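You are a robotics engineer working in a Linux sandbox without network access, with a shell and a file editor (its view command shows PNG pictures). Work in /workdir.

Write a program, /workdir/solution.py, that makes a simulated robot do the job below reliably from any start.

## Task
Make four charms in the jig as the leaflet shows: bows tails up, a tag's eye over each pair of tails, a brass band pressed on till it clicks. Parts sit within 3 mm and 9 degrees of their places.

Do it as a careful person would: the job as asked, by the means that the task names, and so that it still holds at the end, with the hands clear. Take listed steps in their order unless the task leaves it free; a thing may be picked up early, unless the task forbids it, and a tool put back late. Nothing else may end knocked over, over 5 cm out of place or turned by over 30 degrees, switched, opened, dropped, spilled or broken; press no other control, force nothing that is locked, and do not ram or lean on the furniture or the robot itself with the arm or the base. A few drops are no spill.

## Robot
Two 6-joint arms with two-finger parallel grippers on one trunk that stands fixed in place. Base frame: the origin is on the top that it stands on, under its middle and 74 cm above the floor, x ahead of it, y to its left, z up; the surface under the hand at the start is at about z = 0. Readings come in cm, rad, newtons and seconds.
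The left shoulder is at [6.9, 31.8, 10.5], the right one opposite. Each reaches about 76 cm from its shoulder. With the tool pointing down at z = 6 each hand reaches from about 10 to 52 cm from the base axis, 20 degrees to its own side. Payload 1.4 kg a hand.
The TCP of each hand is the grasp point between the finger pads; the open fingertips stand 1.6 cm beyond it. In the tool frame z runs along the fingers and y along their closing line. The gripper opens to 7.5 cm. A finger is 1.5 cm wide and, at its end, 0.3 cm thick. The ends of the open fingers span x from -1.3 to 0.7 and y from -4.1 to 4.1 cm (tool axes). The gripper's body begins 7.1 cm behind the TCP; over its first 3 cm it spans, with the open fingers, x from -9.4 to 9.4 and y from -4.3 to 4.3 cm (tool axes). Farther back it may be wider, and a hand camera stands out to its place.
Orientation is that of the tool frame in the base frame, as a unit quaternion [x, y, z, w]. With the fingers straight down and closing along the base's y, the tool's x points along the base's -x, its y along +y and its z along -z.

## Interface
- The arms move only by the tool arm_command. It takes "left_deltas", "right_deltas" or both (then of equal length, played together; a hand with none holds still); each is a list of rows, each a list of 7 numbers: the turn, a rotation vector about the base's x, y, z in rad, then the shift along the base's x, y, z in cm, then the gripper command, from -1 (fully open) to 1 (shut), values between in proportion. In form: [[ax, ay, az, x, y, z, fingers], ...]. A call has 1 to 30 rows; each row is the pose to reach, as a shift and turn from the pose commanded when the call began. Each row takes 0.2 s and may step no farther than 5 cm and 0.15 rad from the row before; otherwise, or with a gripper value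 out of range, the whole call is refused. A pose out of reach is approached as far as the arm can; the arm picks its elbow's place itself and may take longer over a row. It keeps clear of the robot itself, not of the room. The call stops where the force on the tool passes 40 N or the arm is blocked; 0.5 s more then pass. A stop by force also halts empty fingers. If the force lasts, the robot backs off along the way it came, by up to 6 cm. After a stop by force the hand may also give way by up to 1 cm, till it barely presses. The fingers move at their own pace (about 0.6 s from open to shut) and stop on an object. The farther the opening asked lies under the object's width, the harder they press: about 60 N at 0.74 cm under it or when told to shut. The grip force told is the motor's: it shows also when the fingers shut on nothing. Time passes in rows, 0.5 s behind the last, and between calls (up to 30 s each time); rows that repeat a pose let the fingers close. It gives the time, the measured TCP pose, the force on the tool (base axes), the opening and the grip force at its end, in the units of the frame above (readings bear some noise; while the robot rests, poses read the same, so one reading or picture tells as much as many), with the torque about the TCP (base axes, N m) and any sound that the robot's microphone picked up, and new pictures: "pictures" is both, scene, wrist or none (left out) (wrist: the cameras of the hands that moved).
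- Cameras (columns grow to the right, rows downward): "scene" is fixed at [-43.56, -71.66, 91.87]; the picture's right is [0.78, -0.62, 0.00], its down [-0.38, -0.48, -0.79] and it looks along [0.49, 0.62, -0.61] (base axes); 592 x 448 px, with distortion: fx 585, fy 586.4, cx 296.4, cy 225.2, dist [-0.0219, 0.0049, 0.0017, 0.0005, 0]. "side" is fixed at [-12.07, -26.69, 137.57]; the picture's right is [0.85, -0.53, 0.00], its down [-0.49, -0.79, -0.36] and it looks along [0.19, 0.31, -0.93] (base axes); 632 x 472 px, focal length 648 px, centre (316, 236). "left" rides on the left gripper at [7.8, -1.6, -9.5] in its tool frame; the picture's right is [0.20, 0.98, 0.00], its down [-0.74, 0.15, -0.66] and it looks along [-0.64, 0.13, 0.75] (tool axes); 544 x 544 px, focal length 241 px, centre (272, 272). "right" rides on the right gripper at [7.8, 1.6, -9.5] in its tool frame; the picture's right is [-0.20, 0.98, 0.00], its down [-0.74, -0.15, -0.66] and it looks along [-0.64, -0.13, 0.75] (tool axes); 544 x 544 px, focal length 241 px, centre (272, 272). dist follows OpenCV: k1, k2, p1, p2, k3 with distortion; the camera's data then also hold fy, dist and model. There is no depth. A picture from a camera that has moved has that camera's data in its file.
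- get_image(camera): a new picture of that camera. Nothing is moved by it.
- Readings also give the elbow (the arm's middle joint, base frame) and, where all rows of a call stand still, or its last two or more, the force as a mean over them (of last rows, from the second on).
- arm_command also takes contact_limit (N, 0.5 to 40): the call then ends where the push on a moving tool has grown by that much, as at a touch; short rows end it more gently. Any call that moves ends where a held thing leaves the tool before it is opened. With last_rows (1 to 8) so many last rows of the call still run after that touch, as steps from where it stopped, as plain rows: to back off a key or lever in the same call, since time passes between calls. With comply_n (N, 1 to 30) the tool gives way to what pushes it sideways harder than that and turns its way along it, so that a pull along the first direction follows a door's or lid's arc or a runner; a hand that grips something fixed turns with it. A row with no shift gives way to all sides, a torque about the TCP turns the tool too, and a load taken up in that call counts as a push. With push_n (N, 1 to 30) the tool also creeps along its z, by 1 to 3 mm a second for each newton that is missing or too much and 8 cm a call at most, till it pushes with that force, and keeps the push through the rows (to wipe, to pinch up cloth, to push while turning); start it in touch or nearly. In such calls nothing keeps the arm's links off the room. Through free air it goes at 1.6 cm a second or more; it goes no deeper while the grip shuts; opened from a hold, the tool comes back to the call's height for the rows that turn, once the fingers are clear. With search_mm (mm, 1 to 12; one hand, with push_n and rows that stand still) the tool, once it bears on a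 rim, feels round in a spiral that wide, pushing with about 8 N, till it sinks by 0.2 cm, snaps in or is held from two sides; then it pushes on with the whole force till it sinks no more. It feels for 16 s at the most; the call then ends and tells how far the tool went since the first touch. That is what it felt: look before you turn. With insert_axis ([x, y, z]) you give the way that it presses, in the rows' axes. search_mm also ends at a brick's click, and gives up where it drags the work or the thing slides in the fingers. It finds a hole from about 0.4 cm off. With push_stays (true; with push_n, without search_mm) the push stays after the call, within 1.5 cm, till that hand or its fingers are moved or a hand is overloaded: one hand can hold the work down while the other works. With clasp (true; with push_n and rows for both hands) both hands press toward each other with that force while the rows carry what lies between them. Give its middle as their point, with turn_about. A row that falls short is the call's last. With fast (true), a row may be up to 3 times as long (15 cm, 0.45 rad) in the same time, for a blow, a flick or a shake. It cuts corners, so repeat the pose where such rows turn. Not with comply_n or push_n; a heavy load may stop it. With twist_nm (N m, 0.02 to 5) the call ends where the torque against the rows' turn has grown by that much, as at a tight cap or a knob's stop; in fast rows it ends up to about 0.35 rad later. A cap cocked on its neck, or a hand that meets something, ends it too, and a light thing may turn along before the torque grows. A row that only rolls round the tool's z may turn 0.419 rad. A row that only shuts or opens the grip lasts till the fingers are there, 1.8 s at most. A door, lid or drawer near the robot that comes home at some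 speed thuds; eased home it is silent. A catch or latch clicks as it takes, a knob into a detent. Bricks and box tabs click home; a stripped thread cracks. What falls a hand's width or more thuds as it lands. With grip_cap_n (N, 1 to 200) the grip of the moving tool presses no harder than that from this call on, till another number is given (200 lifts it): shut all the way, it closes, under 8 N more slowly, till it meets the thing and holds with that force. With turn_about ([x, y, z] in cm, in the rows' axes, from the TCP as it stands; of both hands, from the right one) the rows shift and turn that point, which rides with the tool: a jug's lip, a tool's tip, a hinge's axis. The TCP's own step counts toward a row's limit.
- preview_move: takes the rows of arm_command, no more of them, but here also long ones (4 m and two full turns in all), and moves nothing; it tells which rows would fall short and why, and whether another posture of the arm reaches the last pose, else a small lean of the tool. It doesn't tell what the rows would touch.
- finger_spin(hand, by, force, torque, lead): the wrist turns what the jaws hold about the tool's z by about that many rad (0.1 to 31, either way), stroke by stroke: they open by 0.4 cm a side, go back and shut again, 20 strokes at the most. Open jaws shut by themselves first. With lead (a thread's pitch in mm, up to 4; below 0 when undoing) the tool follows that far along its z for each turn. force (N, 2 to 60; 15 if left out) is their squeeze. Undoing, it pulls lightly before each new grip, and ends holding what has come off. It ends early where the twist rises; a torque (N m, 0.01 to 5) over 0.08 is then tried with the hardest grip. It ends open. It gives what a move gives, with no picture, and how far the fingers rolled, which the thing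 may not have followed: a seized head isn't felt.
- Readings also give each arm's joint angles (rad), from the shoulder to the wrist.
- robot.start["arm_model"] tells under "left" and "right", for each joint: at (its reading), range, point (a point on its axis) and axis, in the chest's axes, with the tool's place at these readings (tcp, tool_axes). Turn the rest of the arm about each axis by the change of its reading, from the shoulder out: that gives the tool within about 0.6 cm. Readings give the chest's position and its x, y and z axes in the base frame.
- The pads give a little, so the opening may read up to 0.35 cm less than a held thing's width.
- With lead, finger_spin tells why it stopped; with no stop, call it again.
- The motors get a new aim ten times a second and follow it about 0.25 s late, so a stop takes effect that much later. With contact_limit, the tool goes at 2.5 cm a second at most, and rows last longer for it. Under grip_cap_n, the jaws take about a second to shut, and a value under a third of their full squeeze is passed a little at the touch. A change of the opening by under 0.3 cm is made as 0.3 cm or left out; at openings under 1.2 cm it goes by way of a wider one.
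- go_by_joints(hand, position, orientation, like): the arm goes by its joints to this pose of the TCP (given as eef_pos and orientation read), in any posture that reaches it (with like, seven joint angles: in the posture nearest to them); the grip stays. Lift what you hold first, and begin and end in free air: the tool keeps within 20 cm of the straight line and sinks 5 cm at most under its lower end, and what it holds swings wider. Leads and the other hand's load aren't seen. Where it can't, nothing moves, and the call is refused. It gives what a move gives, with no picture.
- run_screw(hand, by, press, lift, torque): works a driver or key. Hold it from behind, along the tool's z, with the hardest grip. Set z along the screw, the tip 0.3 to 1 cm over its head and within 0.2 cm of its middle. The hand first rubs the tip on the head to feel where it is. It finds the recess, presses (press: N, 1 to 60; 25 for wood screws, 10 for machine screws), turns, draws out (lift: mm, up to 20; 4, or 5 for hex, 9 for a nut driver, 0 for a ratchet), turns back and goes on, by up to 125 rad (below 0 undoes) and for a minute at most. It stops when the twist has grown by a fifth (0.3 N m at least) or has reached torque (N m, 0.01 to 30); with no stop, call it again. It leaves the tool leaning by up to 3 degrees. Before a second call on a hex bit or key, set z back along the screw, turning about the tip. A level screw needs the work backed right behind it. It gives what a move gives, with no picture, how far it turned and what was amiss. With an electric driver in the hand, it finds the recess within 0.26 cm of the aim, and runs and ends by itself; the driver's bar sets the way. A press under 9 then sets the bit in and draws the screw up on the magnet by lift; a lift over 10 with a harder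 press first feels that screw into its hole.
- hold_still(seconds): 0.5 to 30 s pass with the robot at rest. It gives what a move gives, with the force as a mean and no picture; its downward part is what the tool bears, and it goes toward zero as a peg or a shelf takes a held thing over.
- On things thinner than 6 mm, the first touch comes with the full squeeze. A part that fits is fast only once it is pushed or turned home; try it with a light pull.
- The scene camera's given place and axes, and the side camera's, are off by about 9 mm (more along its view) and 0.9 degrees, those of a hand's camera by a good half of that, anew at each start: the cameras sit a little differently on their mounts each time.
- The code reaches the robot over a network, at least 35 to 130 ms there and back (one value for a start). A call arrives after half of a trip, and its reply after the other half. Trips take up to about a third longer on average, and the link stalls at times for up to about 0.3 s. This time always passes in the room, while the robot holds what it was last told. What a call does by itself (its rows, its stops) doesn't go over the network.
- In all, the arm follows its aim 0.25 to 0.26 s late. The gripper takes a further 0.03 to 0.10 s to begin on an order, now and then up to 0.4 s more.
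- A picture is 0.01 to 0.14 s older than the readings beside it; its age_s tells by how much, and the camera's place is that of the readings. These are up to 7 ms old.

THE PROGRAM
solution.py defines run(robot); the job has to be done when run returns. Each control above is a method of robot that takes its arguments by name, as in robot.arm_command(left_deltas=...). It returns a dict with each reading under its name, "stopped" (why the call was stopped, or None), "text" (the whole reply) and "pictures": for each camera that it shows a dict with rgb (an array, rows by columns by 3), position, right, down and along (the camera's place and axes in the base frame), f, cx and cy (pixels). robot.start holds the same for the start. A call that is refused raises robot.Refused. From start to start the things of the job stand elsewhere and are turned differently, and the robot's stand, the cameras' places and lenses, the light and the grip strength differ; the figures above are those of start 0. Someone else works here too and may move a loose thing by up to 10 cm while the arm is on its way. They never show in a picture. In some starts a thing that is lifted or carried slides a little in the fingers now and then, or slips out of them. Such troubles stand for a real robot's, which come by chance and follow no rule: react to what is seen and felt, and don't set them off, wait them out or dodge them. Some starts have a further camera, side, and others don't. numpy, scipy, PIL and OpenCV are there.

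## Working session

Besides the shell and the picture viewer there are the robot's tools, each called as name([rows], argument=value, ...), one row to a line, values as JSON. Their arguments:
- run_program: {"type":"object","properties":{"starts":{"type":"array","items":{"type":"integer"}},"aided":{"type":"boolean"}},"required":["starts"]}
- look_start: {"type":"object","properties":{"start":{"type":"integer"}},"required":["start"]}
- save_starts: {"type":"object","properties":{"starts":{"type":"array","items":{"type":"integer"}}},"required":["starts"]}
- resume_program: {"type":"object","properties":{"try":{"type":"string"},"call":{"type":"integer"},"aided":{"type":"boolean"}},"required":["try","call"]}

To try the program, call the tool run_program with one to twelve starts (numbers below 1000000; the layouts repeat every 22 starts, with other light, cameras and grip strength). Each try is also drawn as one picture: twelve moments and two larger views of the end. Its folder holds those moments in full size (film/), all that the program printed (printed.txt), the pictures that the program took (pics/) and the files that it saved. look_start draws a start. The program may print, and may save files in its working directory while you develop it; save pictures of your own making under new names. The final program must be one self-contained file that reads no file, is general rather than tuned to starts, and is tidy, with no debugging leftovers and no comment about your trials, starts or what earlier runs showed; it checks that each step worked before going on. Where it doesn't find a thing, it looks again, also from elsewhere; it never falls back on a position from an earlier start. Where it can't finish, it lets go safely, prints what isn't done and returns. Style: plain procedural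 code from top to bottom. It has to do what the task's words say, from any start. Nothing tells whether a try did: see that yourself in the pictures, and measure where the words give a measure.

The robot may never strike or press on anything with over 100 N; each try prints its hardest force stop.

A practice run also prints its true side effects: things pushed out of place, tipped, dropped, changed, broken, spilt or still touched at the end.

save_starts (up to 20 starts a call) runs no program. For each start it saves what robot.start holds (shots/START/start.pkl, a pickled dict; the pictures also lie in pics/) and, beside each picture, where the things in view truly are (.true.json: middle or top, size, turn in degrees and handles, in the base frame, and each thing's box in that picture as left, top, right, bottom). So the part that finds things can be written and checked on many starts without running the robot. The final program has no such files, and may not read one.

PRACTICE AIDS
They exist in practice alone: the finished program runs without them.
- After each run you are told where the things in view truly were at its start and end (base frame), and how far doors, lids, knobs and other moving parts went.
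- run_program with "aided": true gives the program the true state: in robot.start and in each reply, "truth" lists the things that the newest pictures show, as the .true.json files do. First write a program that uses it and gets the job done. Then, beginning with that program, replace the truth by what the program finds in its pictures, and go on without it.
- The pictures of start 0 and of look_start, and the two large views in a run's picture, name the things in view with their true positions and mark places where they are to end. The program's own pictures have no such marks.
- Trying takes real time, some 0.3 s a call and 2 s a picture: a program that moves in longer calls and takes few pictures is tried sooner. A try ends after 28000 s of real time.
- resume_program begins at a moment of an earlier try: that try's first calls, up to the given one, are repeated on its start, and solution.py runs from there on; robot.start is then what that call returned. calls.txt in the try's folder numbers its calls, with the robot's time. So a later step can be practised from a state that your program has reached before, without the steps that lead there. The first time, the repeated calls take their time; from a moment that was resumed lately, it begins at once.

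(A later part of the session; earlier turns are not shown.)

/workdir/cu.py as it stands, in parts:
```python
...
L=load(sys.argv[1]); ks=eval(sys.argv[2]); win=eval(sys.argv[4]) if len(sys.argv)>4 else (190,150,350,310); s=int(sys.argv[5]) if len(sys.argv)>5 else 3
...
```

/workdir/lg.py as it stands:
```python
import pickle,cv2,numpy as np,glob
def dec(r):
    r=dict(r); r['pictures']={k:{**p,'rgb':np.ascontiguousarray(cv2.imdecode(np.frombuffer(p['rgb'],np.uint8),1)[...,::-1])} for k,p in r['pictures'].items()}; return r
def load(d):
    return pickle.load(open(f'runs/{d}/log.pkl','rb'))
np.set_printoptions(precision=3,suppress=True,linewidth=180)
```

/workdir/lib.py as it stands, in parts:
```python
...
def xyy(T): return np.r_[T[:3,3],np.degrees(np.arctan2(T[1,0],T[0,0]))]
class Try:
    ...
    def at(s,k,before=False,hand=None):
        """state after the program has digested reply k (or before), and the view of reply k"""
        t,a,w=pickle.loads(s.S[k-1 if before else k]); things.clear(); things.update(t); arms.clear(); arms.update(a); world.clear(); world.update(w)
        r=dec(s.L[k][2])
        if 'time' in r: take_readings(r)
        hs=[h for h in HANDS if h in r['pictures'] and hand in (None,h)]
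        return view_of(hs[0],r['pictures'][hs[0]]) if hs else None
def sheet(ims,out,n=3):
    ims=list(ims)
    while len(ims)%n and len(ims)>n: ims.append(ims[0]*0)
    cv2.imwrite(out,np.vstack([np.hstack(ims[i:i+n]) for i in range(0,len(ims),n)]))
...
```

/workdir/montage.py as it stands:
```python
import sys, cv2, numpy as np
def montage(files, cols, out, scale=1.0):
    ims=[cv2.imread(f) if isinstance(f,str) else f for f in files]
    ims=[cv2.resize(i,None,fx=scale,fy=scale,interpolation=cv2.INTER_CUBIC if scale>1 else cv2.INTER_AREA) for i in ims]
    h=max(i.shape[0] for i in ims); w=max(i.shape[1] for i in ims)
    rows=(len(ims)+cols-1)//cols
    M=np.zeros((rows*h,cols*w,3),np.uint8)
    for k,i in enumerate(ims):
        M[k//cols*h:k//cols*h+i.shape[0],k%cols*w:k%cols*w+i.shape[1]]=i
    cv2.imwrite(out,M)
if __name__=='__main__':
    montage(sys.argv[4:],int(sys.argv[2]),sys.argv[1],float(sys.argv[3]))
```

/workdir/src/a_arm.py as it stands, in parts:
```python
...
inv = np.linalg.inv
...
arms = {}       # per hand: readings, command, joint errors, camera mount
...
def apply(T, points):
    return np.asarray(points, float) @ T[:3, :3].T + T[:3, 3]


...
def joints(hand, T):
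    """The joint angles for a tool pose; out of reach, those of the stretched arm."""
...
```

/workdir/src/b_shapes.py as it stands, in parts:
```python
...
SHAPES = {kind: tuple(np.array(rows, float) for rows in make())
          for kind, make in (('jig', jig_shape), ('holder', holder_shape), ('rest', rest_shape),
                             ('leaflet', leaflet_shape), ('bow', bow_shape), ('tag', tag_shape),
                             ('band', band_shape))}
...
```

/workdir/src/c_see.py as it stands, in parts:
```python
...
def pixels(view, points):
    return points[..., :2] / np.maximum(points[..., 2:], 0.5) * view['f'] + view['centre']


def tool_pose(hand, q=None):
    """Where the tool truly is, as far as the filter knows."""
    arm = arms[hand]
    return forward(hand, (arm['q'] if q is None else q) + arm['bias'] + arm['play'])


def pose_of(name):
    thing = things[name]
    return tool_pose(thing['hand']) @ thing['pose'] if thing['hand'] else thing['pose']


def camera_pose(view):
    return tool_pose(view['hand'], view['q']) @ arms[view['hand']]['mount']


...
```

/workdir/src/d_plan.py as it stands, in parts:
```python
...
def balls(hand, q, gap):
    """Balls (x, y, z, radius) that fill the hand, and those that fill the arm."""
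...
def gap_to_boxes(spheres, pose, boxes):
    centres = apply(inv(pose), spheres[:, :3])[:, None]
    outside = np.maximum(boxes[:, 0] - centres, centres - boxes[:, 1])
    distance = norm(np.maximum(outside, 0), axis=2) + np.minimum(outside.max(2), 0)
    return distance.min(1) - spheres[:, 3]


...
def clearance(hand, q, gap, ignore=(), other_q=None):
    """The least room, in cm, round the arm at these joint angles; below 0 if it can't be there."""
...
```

```bash
cd /workdir && cat src/e_find.py src/f_job.py
```

```text
# ---------------------------------------------------------------- finding things

LOOSE = {'bow': (0.01, 0.01, 0.02, 0.08, 0.08, 0.01), 'tag': (0.002, 0.002, 0.05, 0.3, 0.3, 0.01),
         'band': (0.001, 0.001, 0.001, 0.3, 0.3, 0.01)}


def floor_at(point, reach=0.0):
    """The height of the table, or of a fixture, at or near this point."""
    top = 0.0
    for name in FIXTURES:
        if name in things:
            boxes = SHAPES[name][0]
            xy = apply(inv(pose_of(name)), point)[:2]
            near = norm(np.maximum(np.maximum(boxes[:, 0, :2] - xy, xy - boxes[:, 1, :2]), 0), axis=1) <= reach
            top = max([top, *boxes[near, 1, 2]])
    return top


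def add_part(kind, pose):
    world['count'] = world.get('count', 0) + 1
    name = f"{kind} {world['count']}"
    set_thing(name, pose, LOOSE[kind])
    return name


def on_ray(view, uv, height):
    camera = camera_pose(view)
    ray = camera[:3, :3] @ [*((uv - view['centre']) / view['f']), 1]
    return camera[:3, 3] + ray * (height - camera[2, 3]) / min(ray[2], -1e-3)


def in_work_area(point, eye):
    leaflet = inv(pose_of('leaflet'))
    hidden = behind(apply(leaflet, [point]), apply(leaflet, eye), SHAPES['leaflet'][0])[0]
    inside = gap_to_boxes(np.array([[*point, 0]]), pose_of('leaflet'), SHAPES['leaflet'][0])[0] < 0.3
    return world['right edge'] < point[1] < world['left edge'] and -8 < point[0] < 62 and not hidden and not inside


def spot_bands(view):
    """The places (of their undersides) and the distances of the bands that a picture shows."""
    mask = cv2.morphologyEx((colour_mask(view, 'brass') & ~gripper_mask(view)).astype(np.uint8),
                            cv2.MORPH_CLOSE, np.ones((5, 5)))
    _, _, stats, _ = cv2.connectedComponentsWithStats(mask)
    eye = camera_pose(view)[:3, 3]
    spots = []
    for left, top, width, height, area in stats[1:]:
        uv = np.array([left + (width - 1) / 2, top + (height - 1) / 2])
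        for level in (0, PLATE, 1.6):
            point = on_ray(view, uv, level + 0.85)
            if floor_at(point, 0.4) < level + 0.15:
                break
        distance = norm(point - eye)
        if any(norm(on_ray(view, uv, SEAT + 1)[:2] - thing['pose'][:2, 3]) < 1.5
               for thing in things.values() if 'station' in thing):
            continue
        size = np.sqrt(area) * apply(inv(camera_pose(view)), point)[2] / view['f']
        if 0.55 < size < 1.7 and distance < 60 and in_work_area(point, eye):
            spots.append((np.r_[point[:2], level], distance))
    return spots


def find_edges_of_table(views):
    green = top_map(views, 'green', 0.0)[(GRID[:, 0, 0] > 0) & (GRID[:, 0, 0] < 65)]
    across = GRID[0, (green > 0.3).sum(0) * CELL > 4, 1]
    world['left edge'], world['right edge'] = across.max(), across.min()


def look_round(swings):
    """Takes pictures with each arm turned by these angles toward its own side."""
    views = []
    for hand in HANDS[::-1]:
        park(other(hand))
        arms[hand]['grip'] = -1.0
        for swing in swings:
            for radius, height, lean in ((20, 16, 0), (25, 20, 16 * DEG)):
                q = polar(hand, swing * DEG * SIDE[hand], radius, height, lean)
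                if clearance(hand, q, 7.5) > 1.5 and travel(hand, forward(hand, q), pictures='wrist'):
                    views.append(view_of(hand, world['reply']['pictures'][hand]))
    return views


def first_survey():
    """Draws both arms in and looks ahead and inward, where the arms have room at any stand."""
    play({hand: joint_path(hand, [polar(hand, arms[hand]['q'][0], 20, 16)]) for hand in HANDS})
    near, far = (20, 16, 0), (25, 20, 16 * DEG)
    views = []
    for left, right in (((0, far), (0, far)), ((0, near), (35, far)), ((0, near), (65, near)), ((-35, far), (0, near)),
                        ((-65, near), (0, near))):
        goals = {hand: polar(hand, swing * DEG, *ring) for hand, (swing, ring) in zip(HANDS, (left, right))}
        moves = {hand: joint_path(hand, [q]) for hand, q in goals.items() if norm(q - arms[hand]['q']) > 0.1}
        reply = play(moves, pictures='wrist')
        views += [view_of(hand, reply['pictures'][hand]) for hand in moves]
    return views


def find_jig(views):
    matches = sorted([(*best_match([view], 'jig'), view) for view in views], key=lambda match: -match[0])
    seen_by = set()
    for score, pose, view in matches:
        if not seen_by:
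            set_thing('jig', pose, ON_TABLE)
        if score > 0.4 and align(view, 'jig', best_match([view], 'jig')[1], (16, 8, 4, 2), 0.7):
            seen_by.add(view['hand'])
    if not seen_by:
        del things['jig']
    return seen_by


def find_fixture(views, name):
    score, pose = best_match(views, name)
    trace('fixture', name, score, pose[:2, 3])
    if score > 0.62:
        set_thing(name, pose, (0.001, 0.001, 0.06, 1, 1, 0.01))
        if sum(align(view, name, None, (10, 5, 2), 0.7) for view in views):
            return True
        del things[name]
    return False


def find_bands(views):
    groups = []
    for point, distance in sorted([spot for view in views for spot in spot_bands(view)], key=lambda spot: spot[1]):
        for group in groups:
            if norm(group[0][:2] - point[:2]) < 0.8 + distance / 40:
                group.append(point)
                break
        else:
            groups.append([point])
    trace('bands', [(g[0].round(1), len(g)) for g in groups])
    for group in groups:
        things[add_part('band', shift(*group[0]))]['doubt'] = 3 / len(group) ** 2


def survey():
    views = first_survey()
    for hand in HANDS:
        share = calibrate_mount(hand, [view for view in views if view['hand'] == hand])
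        trace('mount', hand, share)
    if not find_jig(views) or not find_fixture(views, 'leaflet'):
        return False
    find_edges_of_table(views)
    for swings in ([45], [-20, 20, 70]):
        views += look_round(swings)
        find_edges_of_table(views)
        trace('edges', world['left edge'], world['right edge'])
        if all([name in things or find_fixture(views, name) for name in ('holder', 'rest')]):
            break
    else:
        return False
    for kind, fixture, places, z in (('bow', 'holder', SLOTS, 0.8), ('tag', 'rest', BERTHS, 1.8)):
        for x, y in places:
            name = add_part(kind, pose_of(fixture) @ shift(x, y, z))
            things[name]['home'] = (fixture, shift(x, y, z))
    find_bands(views)
    return True


# ---------------------------------------------------------------- fine moves

def look(hand, names=()):
    """Learns from the hand's newest picture; gives the view and those of the named things that it shows."""
    view = view_of(hand, world['reply']['pictures'][hand])
    near = [name for name in FIXTURES if norm(pose_of(name)[:2, 3] - tool_pose(hand)[:2, 3]) < 30]
    seen = [name for name in near if align(view, name)]
    return view, seen + [name for name in names if align(view, name, None, (6, 3, 2))]


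def move(hand, goal, step=2.0, **options):
    """Goes straight to a pose nearby, making up for the joints' known errors and their friction."""
    arm = arms[hand]
    change = joints(hand, goal) - joints(hand, tool_pose(hand))
    lag = 0.4 * (joints(hand, arm['aim']) - arm['q']) + 0.0045 * np.tanh(change / 0.008)
    play({hand: line_path(hand, forward(hand, arm['q'] + change + lag), step)}, pictures='wrist', **options)


def miss_of(hand, goal):
    return ((tool_pose(hand) - goal) @ shift(z=TIP))[:3, 3]


def servo(hand, goal_of, names, tolerance, tries):
    """Moves and looks until the tool is at a goal that the pictures refine; gives the things last seen."""
    for _ in range(tries):
        move(hand, goal_of())
        seen = look(hand, names)[1]
        miss = miss_of(hand, goal_of())
        trace('miss', miss, arms[hand]['force'], seen)
        if norm(miss[:2]) < tolerance and abs(miss[2]) < 1.5 * tolerance:
            break
    return seen


def set_fingers(hand, gap, **options):
    arms[hand]['grip'] = grip_for(gap)
    play({hand: [arms[hand]['aim']] * 2}, pictures='wrist', **options)


def rise(hand):
    start = tool_pose(hand)
    move(hand, shift(z=2.2) @ start, 0.8)
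    move(hand, above(start))


# ---------------------------------------------------------------- the job

SQUEEZE = {'bow': 15, 'tag': 200, 'band': 200}
ENTRY = {'bow': 0.9, 'tag': 2.2, 'band': 1.9}       # height over its seat at which a part meets the jig or the tails
DESCENT = {'bow': (0.6, 0.3, 0), 'tag': (1.95, 1.6, 1.0, 0.4, 0), 'band': (1.6, 1.1, 0.3)}
ORDER = [(kind, 0) for kind in ('bow', 'tag', 'band')] + [(kind, k) for kind in ('bow', 'tag', 'band') for k in (1, 2, 3)]


def parts_at(station):
    return [name for name in things if things[name].get('station') == station]


def find_again(hand, name):
    view, seen = look(hand)
    thing = things[name]
    if 'home' in thing:
        fixture, place = thing['home']
        if fixture not in seen:
            trace('MOVED', fixture)
            if not find_fixture([view], fixture):
                return False
        set_thing(name, pose_of(fixture) @ place, LOOSE[thing['kind']])
    else:
        spots = [point for point, _ in spot_bands(view) if norm(point - thing['pose'][:3, 3]) < 2.5]
        if not spots:
            trace('GONE', name, thing['pose'][:3, 3])
            del things[name]
            for point, distance in spot_bands(view):
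                if distance < 35 and all(norm(point[:2] - t['pose'][:2, 3]) > 3 for t in things.values() if t['kind'] in LOOSE):
                    add_part('band', shift(*point))
            return False
        set_thing(name, shift(*min(spots, key=lambda point: norm(point - thing['pose'][:3, 3]))), LOOSE['band'])
    return align(view, name, None, (6, 3, 2), 0.45)


def holding(hand, plan):
    return plan['width'] - 0.3 < arms[hand]['gap'] < plan['width'] + 0.2


def pick(name, plan):
    hand, G, kind = plan['hand'], plan['hold'], things[name]['kind']
    park(other(hand))
    arms[hand]['grip'] = grip_for(plan['width'] + 1.0)
    require(travel(hand, above(pose_of(name) @ G), pictures='wrist'), f'no way leads to the {kind}')
    require(find_again(hand, name), f'the {kind} is not where it was')
    for height, tolerance, tries in ((4.0, 0.5, 1), (1.8, 0.2, 3), (0, 0.12, 4)):
        seen = servo(hand, lambda: shift(z=height) @ pose_of(name) @ G, [name], tolerance, tries)
        if name not in seen:
            trace('UNSEEN', name, height)
    set_fingers(hand, 0, grip_cap_n=SQUEEZE[kind])
    require(holding(hand, plan), f'the fingers missed the {kind}')
    look(hand)
    off = to_vector(inv(tool_pose(hand)) @ pose_of(name) @ G)
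    trace('closed', name, arms[hand]['gap'], off)
    things[name].pop('home', None)
    things[name]['gripped'] = to_pose(off * [0, 1, kind == 'bow', 1, 0, 1]) @ inv(G)
    set_thing(name, things[name]['gripped'], (0.01, 0.01, 0.01, 0.1, 0.1, 0.1), hand)
    rise(hand)
    require(holding(hand, plan), f'the {kind} slipped')


def track(hand, name):
    view, _ = look(hand)
    if things[name]['kind'] == 'tag':
        set_thing(name, things[name]['pose'], (0.02, 0.1, 0.01, 0.1, 0.05, 0.05), hand)
        ok = align(view, name)
        trace('track', ok, to_vector(inv(things[name]['gripped']) @ things[name]['pose']))


def insert(name, plan, station):
    hand, kind = plan['hand'], things[name]['kind']
    spin = turn('z', yaw_of(inv(seat_of(kind, station)) @ plan['target']))
    key = (EYE_X if kind == 'tag' else 0, 0, 0)

    def goal(z, aside=(0, 0)):
        seat = seat_of(kind, station) @ spin
        T = seat @ plan['hold']
        T = turn('z', yaw_of(inv(T @ things[name]['pose']) @ seat)) @ T
        return shift(*(apply(seat, key) - apply(T @ things[name]['pose'], key) + [*aside, z])) @ T

    def tilt():
        return to_vector(inv(things[name]['gripped']) @ things[name]['pose'])[1]

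    require(travel(hand, above(goal(0)), pictures='wrist'), 'no way leads to the jig')
    require(holding(hand, plan), f'the {kind} slipped')
    track(hand, name)
    for aside in ((0, 0), (0, 0), (-0.15, 0), (0.15, 0), (0, 0.15), (0, -0.15)):
        servo(hand, lambda: goal(ENTRY[kind] + 1.2, aside), [], 0.25, 2)
        track(hand, name)
        servo(hand, lambda: goal(ENTRY[kind] + 0.25, aside), [], 0.08, 6)
        require(holding(hand, plan), f'the {kind} slipped')
        before = tilt()
        for z in DESCENT[kind]:
            wanted = goal(z, aside if z > ENTRY[kind] - 0.5 else (0, 0))
            move(hand, wanted, 0.4)
            track(hand, name)
            short = miss_of(hand, goal(z))
            trace('down', name, z, short, arms[hand]['force'])
            if short[2] > 0.55 or (before - tilt() > 0.12 and z > 0.9):
                trace('BLOCKED', name, z, short, before, tilt())
                move(hand, shift(z=1.5) @ tool_pose(hand), 0.8)
                break
        else:
            return
    raise RuntimeError(f'the {kind} does not go in')


def press(hand):
    """Pushes the band down, a little harder each time, until it clicks."""
    arm = arms[hand]
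    for _ in range(14):
        reply = play({hand: line_path(hand, shift(z=-0.5) @ arm['aim'], 0.25)})
        trace('press', arm['force'], arm['read'][:3, 3], reply.get('heard'))
        if 'snap' in str(reply.get('heard')) or arm['force'][2] > 34:
            break
    trace('pressed', arm['force'][2], reply.get('heard'))
    play({hand: line_path(hand, shift(z=-0.3) @ arm['read'], 1.0)}, pictures='wrist')
    require('snap' in str(reply.get('heard')), 'the band did not click')


def fit_part(kind, station):
    for _ in range(5):
        targets = [seat_of(kind, station) @ spin for spin in spins_for(kind)]
        loose = [name for name in things if things[name]['kind'] == kind and 'station' not in things[name]]
        plans = {name: plan_transfer(pose_of(name), holds_for(kind), targets, [name, *parts_at(station)]) for name in loose}
        plans = {name: plan for name, plan in plans.items() if plan}
        if not plans:
            trace('NOPLAN', kind, station, loose)
            return False
        name = min(plans, key=lambda n: plans[n]['cost'] + things[n].get('doubt', 0))
        plan = plans[name]
        hand = plan['hand']
        trace('plan', name, station, hand, plan['cost'], plan['hold'][:3, 2], plan['width'])
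        try:
            pick(name, plan)
            insert(name, plan, station)
            if kind == 'band':
                press(hand)
            set_fingers(hand, plan['width'] + 0.9)
            set_thing(name, seat_of(kind, station), (0.02, 0.02, 0.03, 0.15, 0.15, 0.02))
            things[name]['station'] = station
            look(hand, [name])
            rise(hand)
            ok = name in look(hand, [name])[1]
            trace('result', name, ok, to_vector(inv(seat_of(kind, station)) @ pose_of(name)))
            return True
        except RuntimeError as trouble:
            trace('TROUBLE', name, trouble, arms[hand]['gap'])
            if name in things and things[name]['hand']:
                del things[name]
            set_fingers(hand, plan['width'] + 1.0)
            rise(hand)
            play({hand: [arms[hand]['aim']]}, pictures='both')
    return False


def run(robot):
    begin(robot)
    if not survey():
        print('Not done: the jig, the leaflet or the parts were not found.')
        return
    failed = set()
    for kind, station in ORDER:
        if station not in failed and not fit_part(kind, station):
            failed.add(station)
            print(f'Not done: charm {station + 1} has no {kind}.')
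    for hand in HANDS:
        park(hand)
    play({hand: [arms[hand]['aim']] for hand in HANDS}, pictures='both')
```

```bash
cd /workdir && cat mk.py dev.py lib.py cu.py tru.py evt.py ev.py | head -300; ls runs; ls runs/011 | head
```

```text
# builds solution.py: python3 mk.py [extra.py] [try call]   (try call: embeds that moment's state for resume_program)
import sys,glob,pickle,base64
a=sys.argv[1:]; extra=open(a.pop(0)).read() if a and a[0].endswith('.py') else ''
s=''.join(open(f).read() for f in sorted(glob.glob('src/*.py')))
s+='''

_tf = open('trace.txt', 'w')
np.set_printoptions(precision=3, suppress=True, linewidth=200)
def trace(*a):
    print(world.get('n'), *a, file=_tf, flush=True)
    if a[0].isupper(): print(world.get('n'), *a)
'''+extra
if a:
    st=pickle.load(open(f'runs/{a[0]}/states.pkl','rb'))[int(a[1])]
    s+=f'''
def begin(robot):
    import pickle, base64
    t, a, w = pickle.loads(base64.b64decode({base64.b64encode(st)!r}))
    things.update(t); arms.update(a); world.update(w, robot=robot); take_readings(robot.start)
def survey(): return True
'''
s+=open('dev.py').read()
compile(s,'solution.py','exec'); open('solution.py','w').write(s)


# ---- development recorder
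import pickle as _pickle, time as _time, traceback as _tb, copy as _copy
_run = run
def _snap():
    return _pickle.dumps((things, arms, {k: v for k, v in world.items() if k not in ('robot', 'reply', 'view', 'views')}))
class _Rec:
    def __init__(s, robot):
        s._r = robot; s.start = robot.start; s.Refused = robot.Refused; s.log = []; s.states = []; s._put('start', {}, robot.start)
    def _put(s, name, kw, r):
        d = dict(r)
        d['pictures'] = {k: {a: (cv2.imencode('.png', b[..., ::-1], [cv2.IMWRITE_PNG_COMPRESSION, 1])[1].tobytes() if a == 'rgb' else b) for a, b in p.items()} for k, p in (r.get('pictures') or {}).items()}
        s.log.append((name, kw, d))
    def __getattr__(s, name):
        f = getattr(s._r, name)
        def g(**kw):
            state = _snap(); r = f(**kw); s.states.append(state); s._put(name, kw, r); world['n'] = len(s.log) - 1; return r
        return g
def run(robot):
    rec = _Rec(robot); t0 = _time.time()
    try: _run(rec)
    except Exception: print(_tb.format_exc())
    rec.states.append(_snap())
    print('calls', len(rec.log), 'real', round(_time.time() - t0), 'cpu', round(_time.process_time()))
    _pickle.dump(rec.log, open('log.pkl', 'wb')); _pickle.dump(rec.states, open('states.pkl', 'wb'))
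from lg import *
from geo import zoom
from montage import montage
import glob as _g, types
VERB=[True]
def trace(*a):
    if VERB[0]: print(*a)
for _f in sorted(_g.glob('/workdir/src/*.py')): exec(compile(open(_f).read(),_f,'exec'))
def views_from(L,ks,hands=HANDS):
    out=[]
    for k in ks:
        r=dec(L[k][2])
        if 'time' in r: take_readings(r)
        for h in hands:
            if h in r['pictures']: v=view_of(h,r['pictures'][h]); v['k']=k; out.append(v)
    return out
def start_from(L): begin(types.SimpleNamespace(start=dec(L[0][2])))
def overlay(view,names,win=(0,0,544,400),s=2,mask=False):
    im=zoom(np.clip(255*(view['rgb']/255)**.8,0,255).astype(np.uint8),*win,s,0)
    for n in names:
        X=inv(camera_pose(view))@pose_of(n); P,N,C=outline(view,SHAPES[things[n]['kind']][1],X)
        if not len(P): continue
        keep=in_sight(view,pixels(view,apply(X,P)))&~behind(P,inv(X)[:3,3],SHAPES[things[n]['kind']][0])
        for u in pixels(view,apply(X,P[keep])): cv2.circle(im,tuple(((u+.5-win[:2])*s*4).astype(int)),5,(255,255,0) if things[n]['kind'] in('bow','tag','band') else (255,0,255),-1,cv2.LINE_AA,2)
    if mask:
        cs,_=cv2.findContours(gripper_mask(view).astype(np.uint8),cv2.RETR_LIST,cv2.CHAIN_APPROX_NONE)
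        for c in cs: cv2.polylines(im,[((c+.5-win[:2])*s).astype(np.int32)],True,(0,255,255))
    return im
def xyy(T): return np.r_[T[:3,3],np.degrees(np.arctan2(T[1,0],T[0,0]))]
class Try:
    def __init__(s,d): s.L=load(d); s.S=pickle.load(open(f'runs/{d}/states.pkl','rb'))
    def at(s,k,before=False,hand=None):
        """state after the program has digested reply k (or before), and the view of reply k"""
        t,a,w=pickle.loads(s.S[k-1 if before else k]); things.clear(); things.update(t); arms.clear(); arms.update(a); world.clear(); world.update(w)
        r=dec(s.L[k][2])
        if 'time' in r: take_readings(r)
        hs=[h for h in HANDS if h in r['pictures'] and hand in (None,h)]
        return view_of(hs[0],r['pictures'][hs[0]]) if hs else None
def sheet(ims,out,n=3):
    ims=list(ims)
    while len(ims)%n and len(ims)>n: ims.append(ims[0]*0)
    cv2.imwrite(out,np.vstack([np.hstack(ims[i:i+n]) for i in range(0,len(ims),n)]))
def around(view,p,h):
    u=pixels(view,apply(inv(camera_pose(view)),p)); u=np.clip(np.rint(u).astype(int),h,544-h); return (u[0]-h,u[1]-h,u[0]+h,u[1]+h)
# close-ups: python3 cu.py run "k list" out [win] [scale]
from lg import *
from geo import zoom
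import sys
L=load(sys.argv[1]); ks=eval(sys.argv[2]); win=eval(sys.argv[4]) if len(sys.argv)>4 else (190,150,350,310); s=int(sys.argv[5]) if len(sys.argv)>5 else 3
ims=[]
for k in ks:
    r=dec(L[k][2])
    for h in ('left','right'):
        if h in r['pictures']:
            im=zoom(np.clip(255*(r['pictures'][h]['rgb']/255)**.7,0,255).astype(np.uint8),*win,s,0); cv2.putText(im,f'{k}{h[0]}',(4,18),0,.6,(255,255,0),2); ims.append(im)
n=max(1,1500//ims[0].shape[1])
while len(ims)%n and len(ims)>n: ims.append(ims[0]*0)
cv2.imwrite(sys.argv[3],np.vstack([np.hstack(ims[i:i+n]) for i in range(0,len(ims),n)]))
from lib import *
def truth_of(T,k,kind,p):
    c=[t for t in T.L[k][2].get('truth',[]) if t['name'].split()[-1]==kind]
    return min(c,key=lambda t:norm(np.array(t['centre'])-p)) if c else None
MID={'bow':2.0,'tag':.15,'band':.5}
def cmp(T,ks,name):
    kind=name.split()[0]
    for k in ks:
        T.at(k)
        if name not in things: continue
        P=pose_of(name); p=apply(P,(0,0,MID[kind])); t=truth_of(T,k,kind,p); h=things[name]['hand']
        if t: print(k,'est',p.round(2),round(np.degrees(yaw_of(P))),'true',t['centre'],t['yaw'],t['tilt'],'F',arms[h]['force'] if h else '', 'ax',tool_pose(h)[:3,2].round(2) if h else '')
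if __name__=='__main__':
    import sys
    cmp(Try(sys.argv[1]),eval(sys.argv[2]),sys.argv[3])
# places at which a thing shows up anew while no hand holds it
import sys
from lg import *
for d in sys.argv[1:]:
    L=load(d); known=[]; out=[]; cnt={}
    for k,(m,kw,r) in enumerate(L):
        if 'truth' not in r or 'left_eef_pos' not in r: continue
        for t in r['truth']:
            n=t['name'].split()[-1]; c=np.array(t.get('centre',t.get('top')))
            if any(np.linalg.norm(c-r[h+'_eef_pos'])<4.5 and r[h+'_finger_force']>3 and r[h+'_finger_gap']>0.05 for h in('left','right')): continue
            if any(a==n and np.linalg.norm(c-b)<0.6 for a,b in known): continue
            known.append((n,c)); cnt[n]=cnt.get(n,0)+1
            near=any(np.linalg.norm(c-r[h+'_eef_pos'])<4.5 for h in('left','right'))
            if cnt[n]>(4 if n in('bow','tag','band') else 1) and not(near and t['tilt']<12 and c[2]>2.5): out.append(f"{k}:{n}{c.tolist()} t{t['tilt']}{' near' if near else ''}")
    print(d,len(L),'; '.join(out[:8]))
# unusual lines of the replies: python3 ev.py run... 
import sys
from lg import *
for d in sys.argv[1:]:
    L=load(d); print('==',d,len(L)); last=-9; n=0
    for k in range(1,len(L)):
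        t=L[k][2].get('text','')
        x=[l[:170] for l in t.split('\n') if l.strip() and not l.startswith(('left_','right_','chest','time','truth','stops so far')) and 'joints allow' not in l and 'picture' not in l.lower() and 'snap' not in l]
        if x:
            if k>last+2 and n<6: print(' ',k,x[:3]); n+=1
            last=k
003_start9
004_start9
005_start18
006_start2
006_start6
007_start0
007_start1
007_start10
007_start11
007_start2
007_start3
007_start4
007_start5
007_start6
007_start7
007_start8
007_start9
008_start0
009_start0
010_start1
010_start11
010_start12
010_start13
010_start2
010_start3
010_start4
010_start5
010_start6
010_start7
010_start8
010_start9
011_start1
011_start11
011_start12
011_start13
011_start2
011_start3
011_start4
011_start5
011_start6
011_start7
011_start8
011_start9ls: cannot access 'runs/011': No such file or directory
```

View /workdir/start0/pics/000_scene.png

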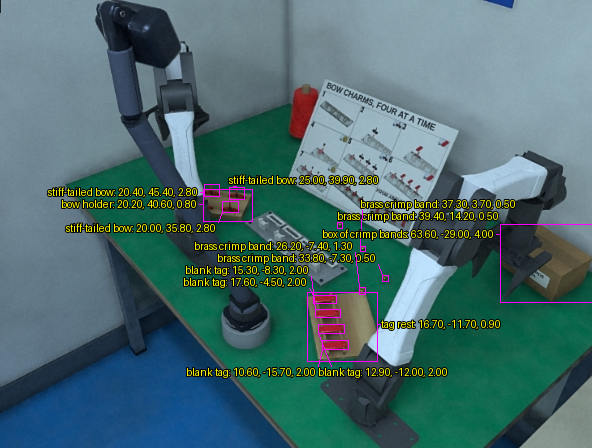

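```bash
cd /workdir && awk '$1>=52 && $1<=62' runs/011_start3/trace.txt | grep -v "align jig\|align rest\|align holder" | cut -c1-220 | head -50; python3 tru.py 011_start3 "range(53,61)" "band 10" | cut -c1-200
```

```text
52 align tag 6 42 1.0 3.1 [ 0.001  0.006 -0.001 -0.022 -0.003 -0.025] [0.018 0.007 0.004 0.016 0.008 0.029]
52 result tag 6 True [ 0.005  0.034  0.001  0.067  0.025 -0.019]
52 plan band 10 0 right 0.4675671249905741 [ 0.  0. -1.] 1.2
52 travel right [ 31.673 -22.985  10.5  ] 1
53 align band 10 42 0.79 0.4 [ 0.    -0.     0.     0.175  0.048 -0.   ] [0.003 0.003 0.004 0.018 0.011 0.034]
54 align band 10 42 0.74 1.7 [ 0.001  0.    -0.001 -0.02  -0.038 -0.012] [0.003 0.003 0.003 0.017 0.01  0.029]
54 miss [ 0.039 -0.126  0.063] [0.8 0.4 1.3] ['jig', 'band 10']
55 align band 10 42 0.76 0.3 [ 0.    -0.001  0.     0.006 -0.005  0.007] [0.003 0.003 0.003 0.017 0.009 0.026]
55 miss [-0.017 -0.102 -0.073] [ 0.8 -1.4  0.7] ['jig', 'band 10']
56 align band 10 42 0.74 0.8 [ 0.    -0.001 -0.     0.003 -0.017  0.003] [0.003 0.003 0.003 0.017 0.009 0.024]
56 miss [-0.209 -0.028  1.156] [-2.7 -0.8  8.6] ['jig', 'band 10']
57 align band 10 42 0.76 0.8 [ 0.    -0.001 -0.    -0.001 -0.017  0.001] [0.003 0.003 0.003 0.017 0.009 0.023]
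57 miss [-0.395 -0.054  0.883] [-4.5  1.5 12.1] ['jig', 'band 10']
58 align band 10 42 0.76 0.4 [ 0.    -0.001 -0.    -0.005 -0.009 -0.002] [0.003 0.003 0.003 0.017 0.009 0.022]
58 miss [-0.411 -0.049  0.84 ] [-5.8  0.6  9.4] ['jig', 'band 10']
59 align band 10 42 0.86 0.6 [ 0.    -0.001 -0.    -0.003 -0.013 -0.003] [0.003 0.003 0.003 0.016 0.009 0.022]
59 miss [-0.408 -0.045  0.839] [-10.2  -1.4  10.3] ['jig', 'band 10']
60 TROUBLE band 10 the fingers missed the band 0.0
53 est [ 32.43 -22.66   0.5 ] 0 true [32.4, -22.6, 0.5] 178.0 0 F  ax 
54 est [ 32.43 -22.68   0.5 ] 0 true [32.4, -22.6, 0.5] 178.0 0 F  ax 
55 est [ 32.43 -22.68   0.5 ] 0 true [32.4, -22.6, 0.5] 178.0 0 F  ax 
56 est [ 32.44 -22.68   0.5 ] 0 true [32.4, -22.6, 0.5] 178.0 0 F  ax 
57 est [ 32.44 -22.69   0.5 ] 0 true [32.4, -22.6, 0.5] 178.0 0 F  ax 
58 est [ 32.44 -22.69   0.5 ] 0 true [32.4, -22.6, 0.5] 178.0 0 F  ax 
59 est [ 32.44 -22.69   0.5 ] 0 true [32.4, -22.6, 0.5] 178.0 0 F  ax 
60 est [ 32.44 -22.69   0.5 ] 0 true [32.4, -22.6, 0.5] 178.0 0 F  ax 
```

```bash
cd /workdir && python3 cu.py 011_start3 "range(55,61)" v/a.png "(172,130,372,330)" 2
```

```text
(no output)
```

View /workdir/v/a.png

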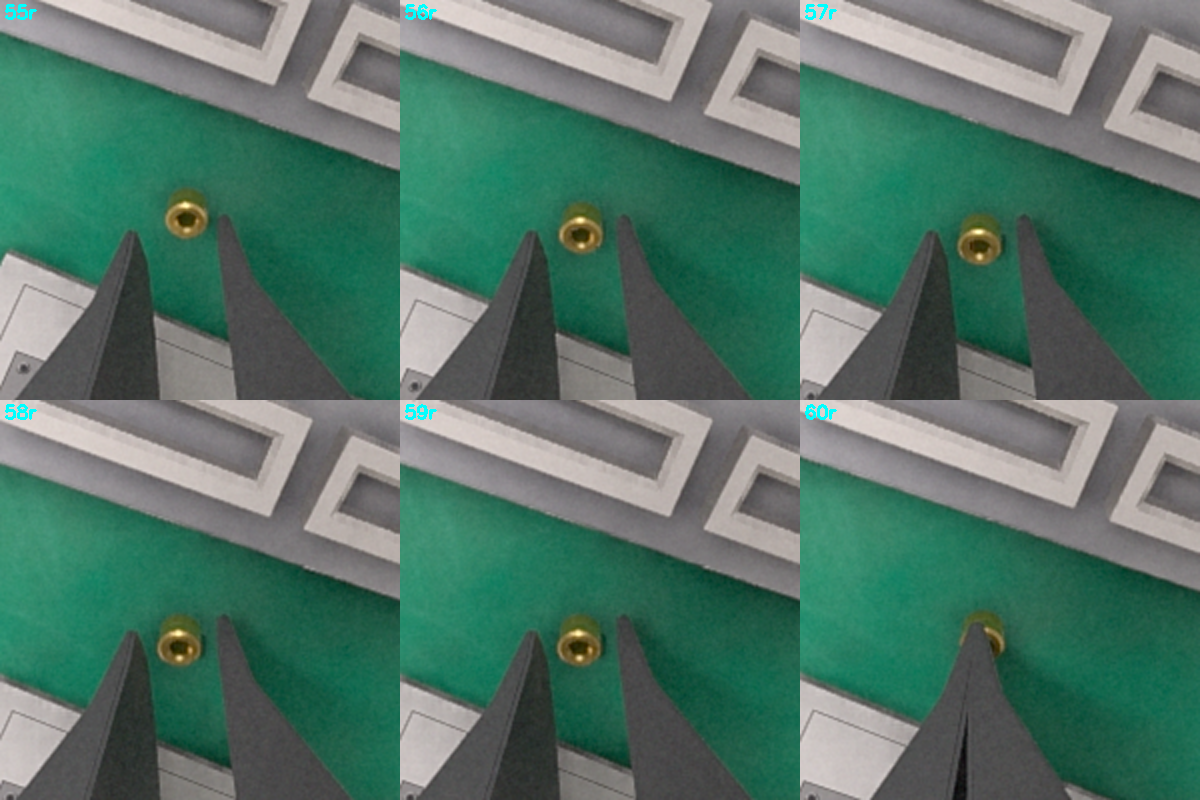

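```bash
cd /workdir && cat > t8.py <<'E'
from lib import *
T=Try('011_start3')
for k in (53,55,56,57,58,59):
    v=T.at(k)
    q=joints('right',tool_pose('right'))
    oh,oa=balls('right',q,2.2)
    g=gap_to_boxes(oh,pose_of('leaflet'),SHAPES['leaflet'][0]); ga=gap_to_boxes(oa,pose_of('leaflet'),SHAPES['leaflet'][0])
    i=g.argmin()
    print(k,xyy(pose_of('leaflet')).round(2),g.min().round(2),apply(inv(tool_pose('right')),oh[i,:3]).round(1),ga.min().round(1),[ (t['centre'],t['yaw'],t['size']) for t in T.L[k][2].get('truth',[]) if 'leaf' in t['name']], tool_pose('right')[:3,0].round(2),tool_pose('right')[:3,2].round(2), clearance('right',q,2.2,['band 10']))
    print('   tool in leaflet frame',(inv(pose_of('leaflet'))@tool_pose('right'))[:3].round(2).tolist())
print([ (t['name'],t.get('centre'),t.get('yaw'),t['size']) for t in T.L[0][2]['truth']][:30])
E
python3 t8.py | cut -c1-900; python3 cu.py 011_start3 "[53,59]" v/a.png "(0,0,544,544)" 1
```

```text
53 [ 40.39  -7.69   0.01 -12.9 ] 6.04 [-7.  -2.6 -9.3] 7.0 [([49.7, -9.2, 13.3], -102.0, [42.0, 19.3, 26.5])] [-0.87 -0.49 -0.  ] [-0.  0. -1.] 5.342494473876043
   tool in leaflet frame [[-0.74, -0.68, -0.0, -4.97], [-0.68, 0.74, 0.0, -16.64], [-0.0, 0.0, -1.0, 10.52]]
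55 [ 40.39  -7.69   0.01 -12.89] 1.53 [-7.  -2.6 -9.3] 2.5 [([49.7, -9.2, 13.3], -102.0, [42.0, 19.3, 26.5])] [-0.87 -0.5   0.  ] [-0. -0. -1.] 0.8346983008548252
   tool in leaflet frame [[-0.73, -0.68, 0.0, -4.41], [-0.68, 0.73, -0.0, -16.48], [0.0, -0.0, -1.0, 3.56]]
56 [ 40.39  -7.69   0.01 -12.89] 1.39 [-7.  -2.6 -9.3] 2.4 [([49.7, -9.2, 13.3], -102.0, [42.0, 19.3, 26.5])] [-0.87 -0.5  -0.  ] [ 0.  0. -1.] 0.6908842682038145
   tool in leaflet frame [[-0.73, -0.68, 0.0, -4.61], [-0.68, 0.73, 0.0, -16.47], [-0.0, 0.0, -1.0, 2.99]]
57 [ 40.39  -7.69   0.01 -12.89] 1.36 [-7.  -2.6 -9.3] 2.3 [([49.7, -9.2, 13.3], -102.0, [42.0, 19.3, 26.5])] [-0.86 -0.5   0.  ] [-0. -0. -1.] 0.66314882677069
   tool in leaflet frame [[-0.73, -0.68, -0.0, -4.78], [-0.68, 0.73, -0.0, -16.52], [0.0, -0.0, -1.0, 2.72]]
58 [ 40.39  -7.69   0.01 -12.88] 1.37 [-7.  -2.6 -9.3] 2.3 [([49.7, -9.2, 13.3], -102.0, [42.0, 19.3, 26.5])] [-0.86 -0.5   0.  ] [-0.   -0.01 -1.  ] 0.6658500111585071
   tool in leaflet frame [[-0.73, -0.68, 0.0, -4.8], [-0.68, 0.73, -0.01, -16.52], [0.0, -0.0, -1.0, 2.68]]
59 [ 40.39  -7.7    0.01 -12.88] 1.35 [-7.  -2.6 -9.3] 2.3 [([49.7, -9.2, 13.3], -102.0, [42.0, 19.3, 26.5])] [-0.86 -0.5   0.  ] [-0.   -0.01 -1.  ] 0.6536438187628868
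   tool in leaflet frame [[-0.73, -0.68, -0.0, -4.79], [-0.68, 0.73, -0.01, -16.52], [0.0, -0.0, -1.0, 2.68]]
[('stiff-tailed bow', [13.7, 6.8, 2.8], -122.0, [4.6, 0.8, 4.0]), ('blank tag', [17.1, -37.3, 2.0], 0.0, [5.2, 1.8, 0.3]), ('stiff-tailed bow', [9.8, 0.7, 2.8], -122.0, [4.6, 0.8, 4.0]), ('blank tag', [17.2, -41.7, 2.0], 0.0, [5.2, 1.8, 0.3]), ('stiff-tailed bow', [19.1, 3.4, 2.8], -122.0, [4.6, 0.8, 4.0]), ('blank tag', [17.2, -46.1, 2.0], 0.0, [5.2, 1.8, 0.3]), ('stiff-tailed bow', [15.2, -2.7, 2.8], -122.0, [4.6, 0.8, 4.0]), ('blank tag', [17.2, -50.5, 2.0], 0.0, [5.2, 1.8, 0.3]), ('brass crimp band', [33.5, -54.0, 0.5], -3.0, [1.2, 1.2, 1.0]), ('brass crimp band', [16.1, -12.9, 0.5], -177.0, [1.2, 1.2, 1.0]), ('brass crimp band', [33.7, -43.6, 0.5], -175.0, [1.2, 1.2, 1.0]), ('brass crimp band', [32.4, -22.6, 0.5], 178.0, [1.2, 1.2, 1.0]), ('tag rest', [20.2, -43.8, 0.9], -90.0, [17.6, 13.2, 1.8]), ('red cord cone', [63.6, 27.0, 8.4], -90.0, [10.4, 10.4, 16.8]), ('bow holder', [14.5,
```

View /workdir/v/a.png

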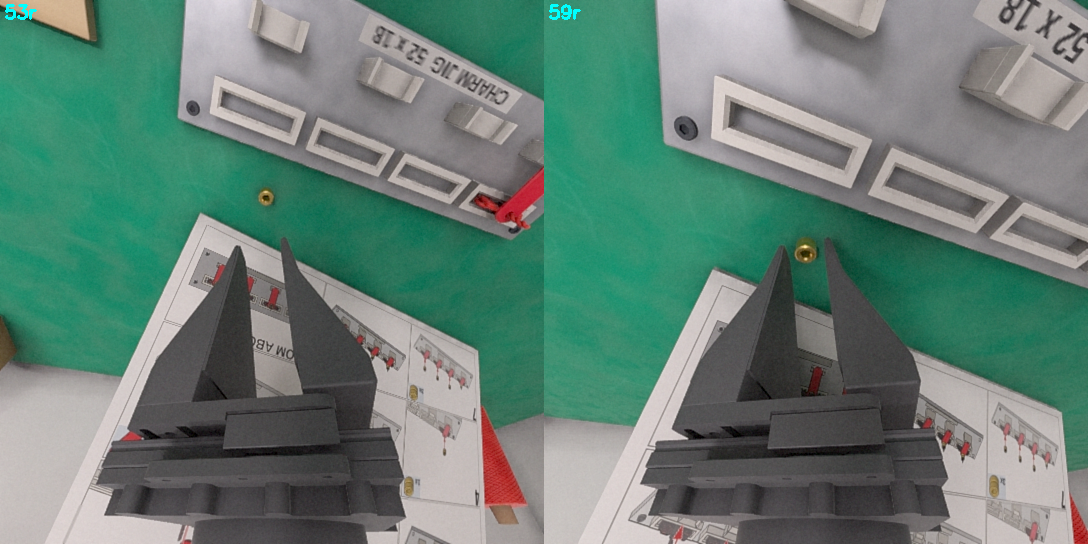

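```bash
cd /workdir && cat > t8.py <<'E'
from lib import *
T=Try('011_start3')
for k in (53,54,55,56,57,58,59,60,61):
    v=T.at(k); r=T.L[k][2]
    print(k,r['right_contact_force'],r['right_torque'],np.round(r['right_joint angles'],3),r['right_eef_pos'],arms['right']['aim'][:3,3].round(2))
T.at(58)
q=joints('right',tool_pose('right'))
oh,oa=balls('right',q,2.2)
for b,g in zip(oa,gap_to_boxes(oa,pose_of('leaflet'),SHAPES['leaflet'][0])): print(apply(inv(pose_of('leaflet')),b[:3]).round(1),b[3],g.round(1))
print(T.L[58][2]['text'][-600:])
E
python3 t8.py | cut -c1-300; ls runs/011_start3 runs/011_start3/film | head -40
```

```text
53 [-0.8, 0.2, -0.3] [0.0, -0.04, -0.03] [ 0.325  0.145  0.     1.744  1.243  1.59  -0.286] [32.05, -22.87, 10.62] [ 32.59 -22.76   5.78]
54 [0.8, 0.4, 1.3] [-0.07, 0.03, 0.0] [ 0.323  0.194  0.     1.876  1.056  1.592 -0.293] [32.68, -22.76, 5.89] [ 32.51 -22.59   3.36]
55 [0.8, -1.4, 0.7] [-0.07, 0.05, 0.02] [ 0.328  0.223  0.     1.936  0.974  1.59  -0.284] [32.6, -22.61, 3.59] [ 32.48 -22.5    1.55]
56 [-2.7, -0.8, 8.6] [0.1, -0.97, 0.07] [ 0.328  0.225  0.     1.965  0.942  1.587 -0.283] [32.35, -22.59, 2.86] [ 32.52 -22.57   0.97]
57 [-4.5, 1.5, 12.1] [0.18, -1.51, 0.16] [ 0.33   0.227  0.     1.972  0.935  1.592 -0.284] [32.26, -22.68, 2.65] [ 32.72 -22.64   0.9 ]
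58 [-5.8, 0.6, 9.4] [0.12, -1.14, 0.13] [ 0.33   0.227  0.     1.972  0.935  1.59  -0.283] [32.25, -22.67, 2.62] [ 32.84 -22.66   0.91]
59 [-10.2, -1.4, 10.3] [0.21, -1.4, 0.15] [ 0.328  0.229  0.     1.97   0.937  1.59  -0.284] [32.25, -22.68, 2.63] [ 32.84 -22.66   0.91]
60 [-2.5, 0.7, 10.0] [0.0, 0.01, 0.03] [ 0.325  0.241  0.     1.96   0.939  1.588 -0.283] [32.49, -22.69, 2.53] [ 32.84 -22.66   0.91]
61 [-3.7, 0.6, 10.5] [0.1, -0.64, 0.08] [ 0.325  0.236  0.     1.962  0.942  1.553 -0.283] [32.19, -22.21, 2.58] [ 32.58 -22.35   4.32]
[-28.6 -29.4   4.5] 4.3 25.6
[-26.8 -28.4  10.5] 4.2 24.9
[-26.8 -28.4  16.5] 4.2 27.2
[-26.8 -28.4  22.5] 4.2 30.4
[-26.8 -28.4  28.5] 4.2 33.8
[-21.7 -25.3  36.2] 5.5 32.3
[-25.5 -27.6  40.7] 4.0 39.8
[-22.8 -26.   46.9] 4.0 41.0
[-20.  -24.4  53.2] 4.0 42.3
[ -1.6 -13.4  26.7] 4.5 11.2
[ 4.4 -9.9 19.3] 4.2 2.3
ger_force: 0.0
left_joint angles: [-0.19, -0.094, 0.0, 1.778, 1.499, 1.576, -0.002]
left_elbow: [5.49, 29.9, 36.81]
right_eef_pos: [32.25, -22.67, 2.62]
right_orientation: [-0.302, 0.953, -0.01, 0.003]
right_contact_force: [-5.8, 0.6, 9.4]
right_torque: [0.12, -1.14, 0.13]
right_finger_gap: 2.17
right_finger_force: 0.0
right_joint angles: [0.33, 0.227, 0.0, 1.972, 0.935, 1.59, -0.283]
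right_elbow: [13.5, -27.4, 36.17]
right joints allow a turn about the tool's z of: [2.443, -1.745]
chest position: [-0.01, -0.0, 10.5]
chest axes: [[1.0, 0.0, 0.0001], [0.0, 1.0, -0.0001], [-0.0001, 0.0001, 1.0]]
runs/011_start3:
calls.txt
film
film.png
log.pkl
pics
printed.txt
solution.py
states.pkl
trace.txt

runs/011_start3/film:
00_0s.png
01_32s.png
02_57s.png
03_73s.png
04_97s.png
05_117s.png
06_154s.png
07_196s.png
08_243s.png
09_286s.png
10_347s.png
11_393s.png
```

```bash
cd /workdir && cat > t8.py <<'E'
from lib import *
T=Try('011_start3')
ims=[]
for k,h in ((2,'right'),(3,'right'),(53,'right'),(59,'right')):
    T.at(53); L=pose_of('leaflet').copy(); m=arms[h]['mount']; b=arms[h]['bias']
    v=T.at(k,hand=h); arms[h]['mount']=m; arms[h]['bias']=b
    im=np.clip(255*(v['rgb']/255)**.8,0,255).astype(np.uint8)[...,::-1].copy()
    for sl,col in ((0.72,(255,255,0)),(0.52,(255,0,255))):
        for y in (-21,21):
            for z in np.arange(0,26.6,2.65):
                p=apply(inv(camera_pose(v))@L,(z*sl,y,z))
                if p[2]>1: cv2.circle(im,tuple(np.rint(pixels(v,p)).astype(int)),2,col,-1)
    ims.append(im)
sheet(ims,'v/a.png',2)
E
python3 t8.py | cut -c1-300
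```

```text
(no output)
```

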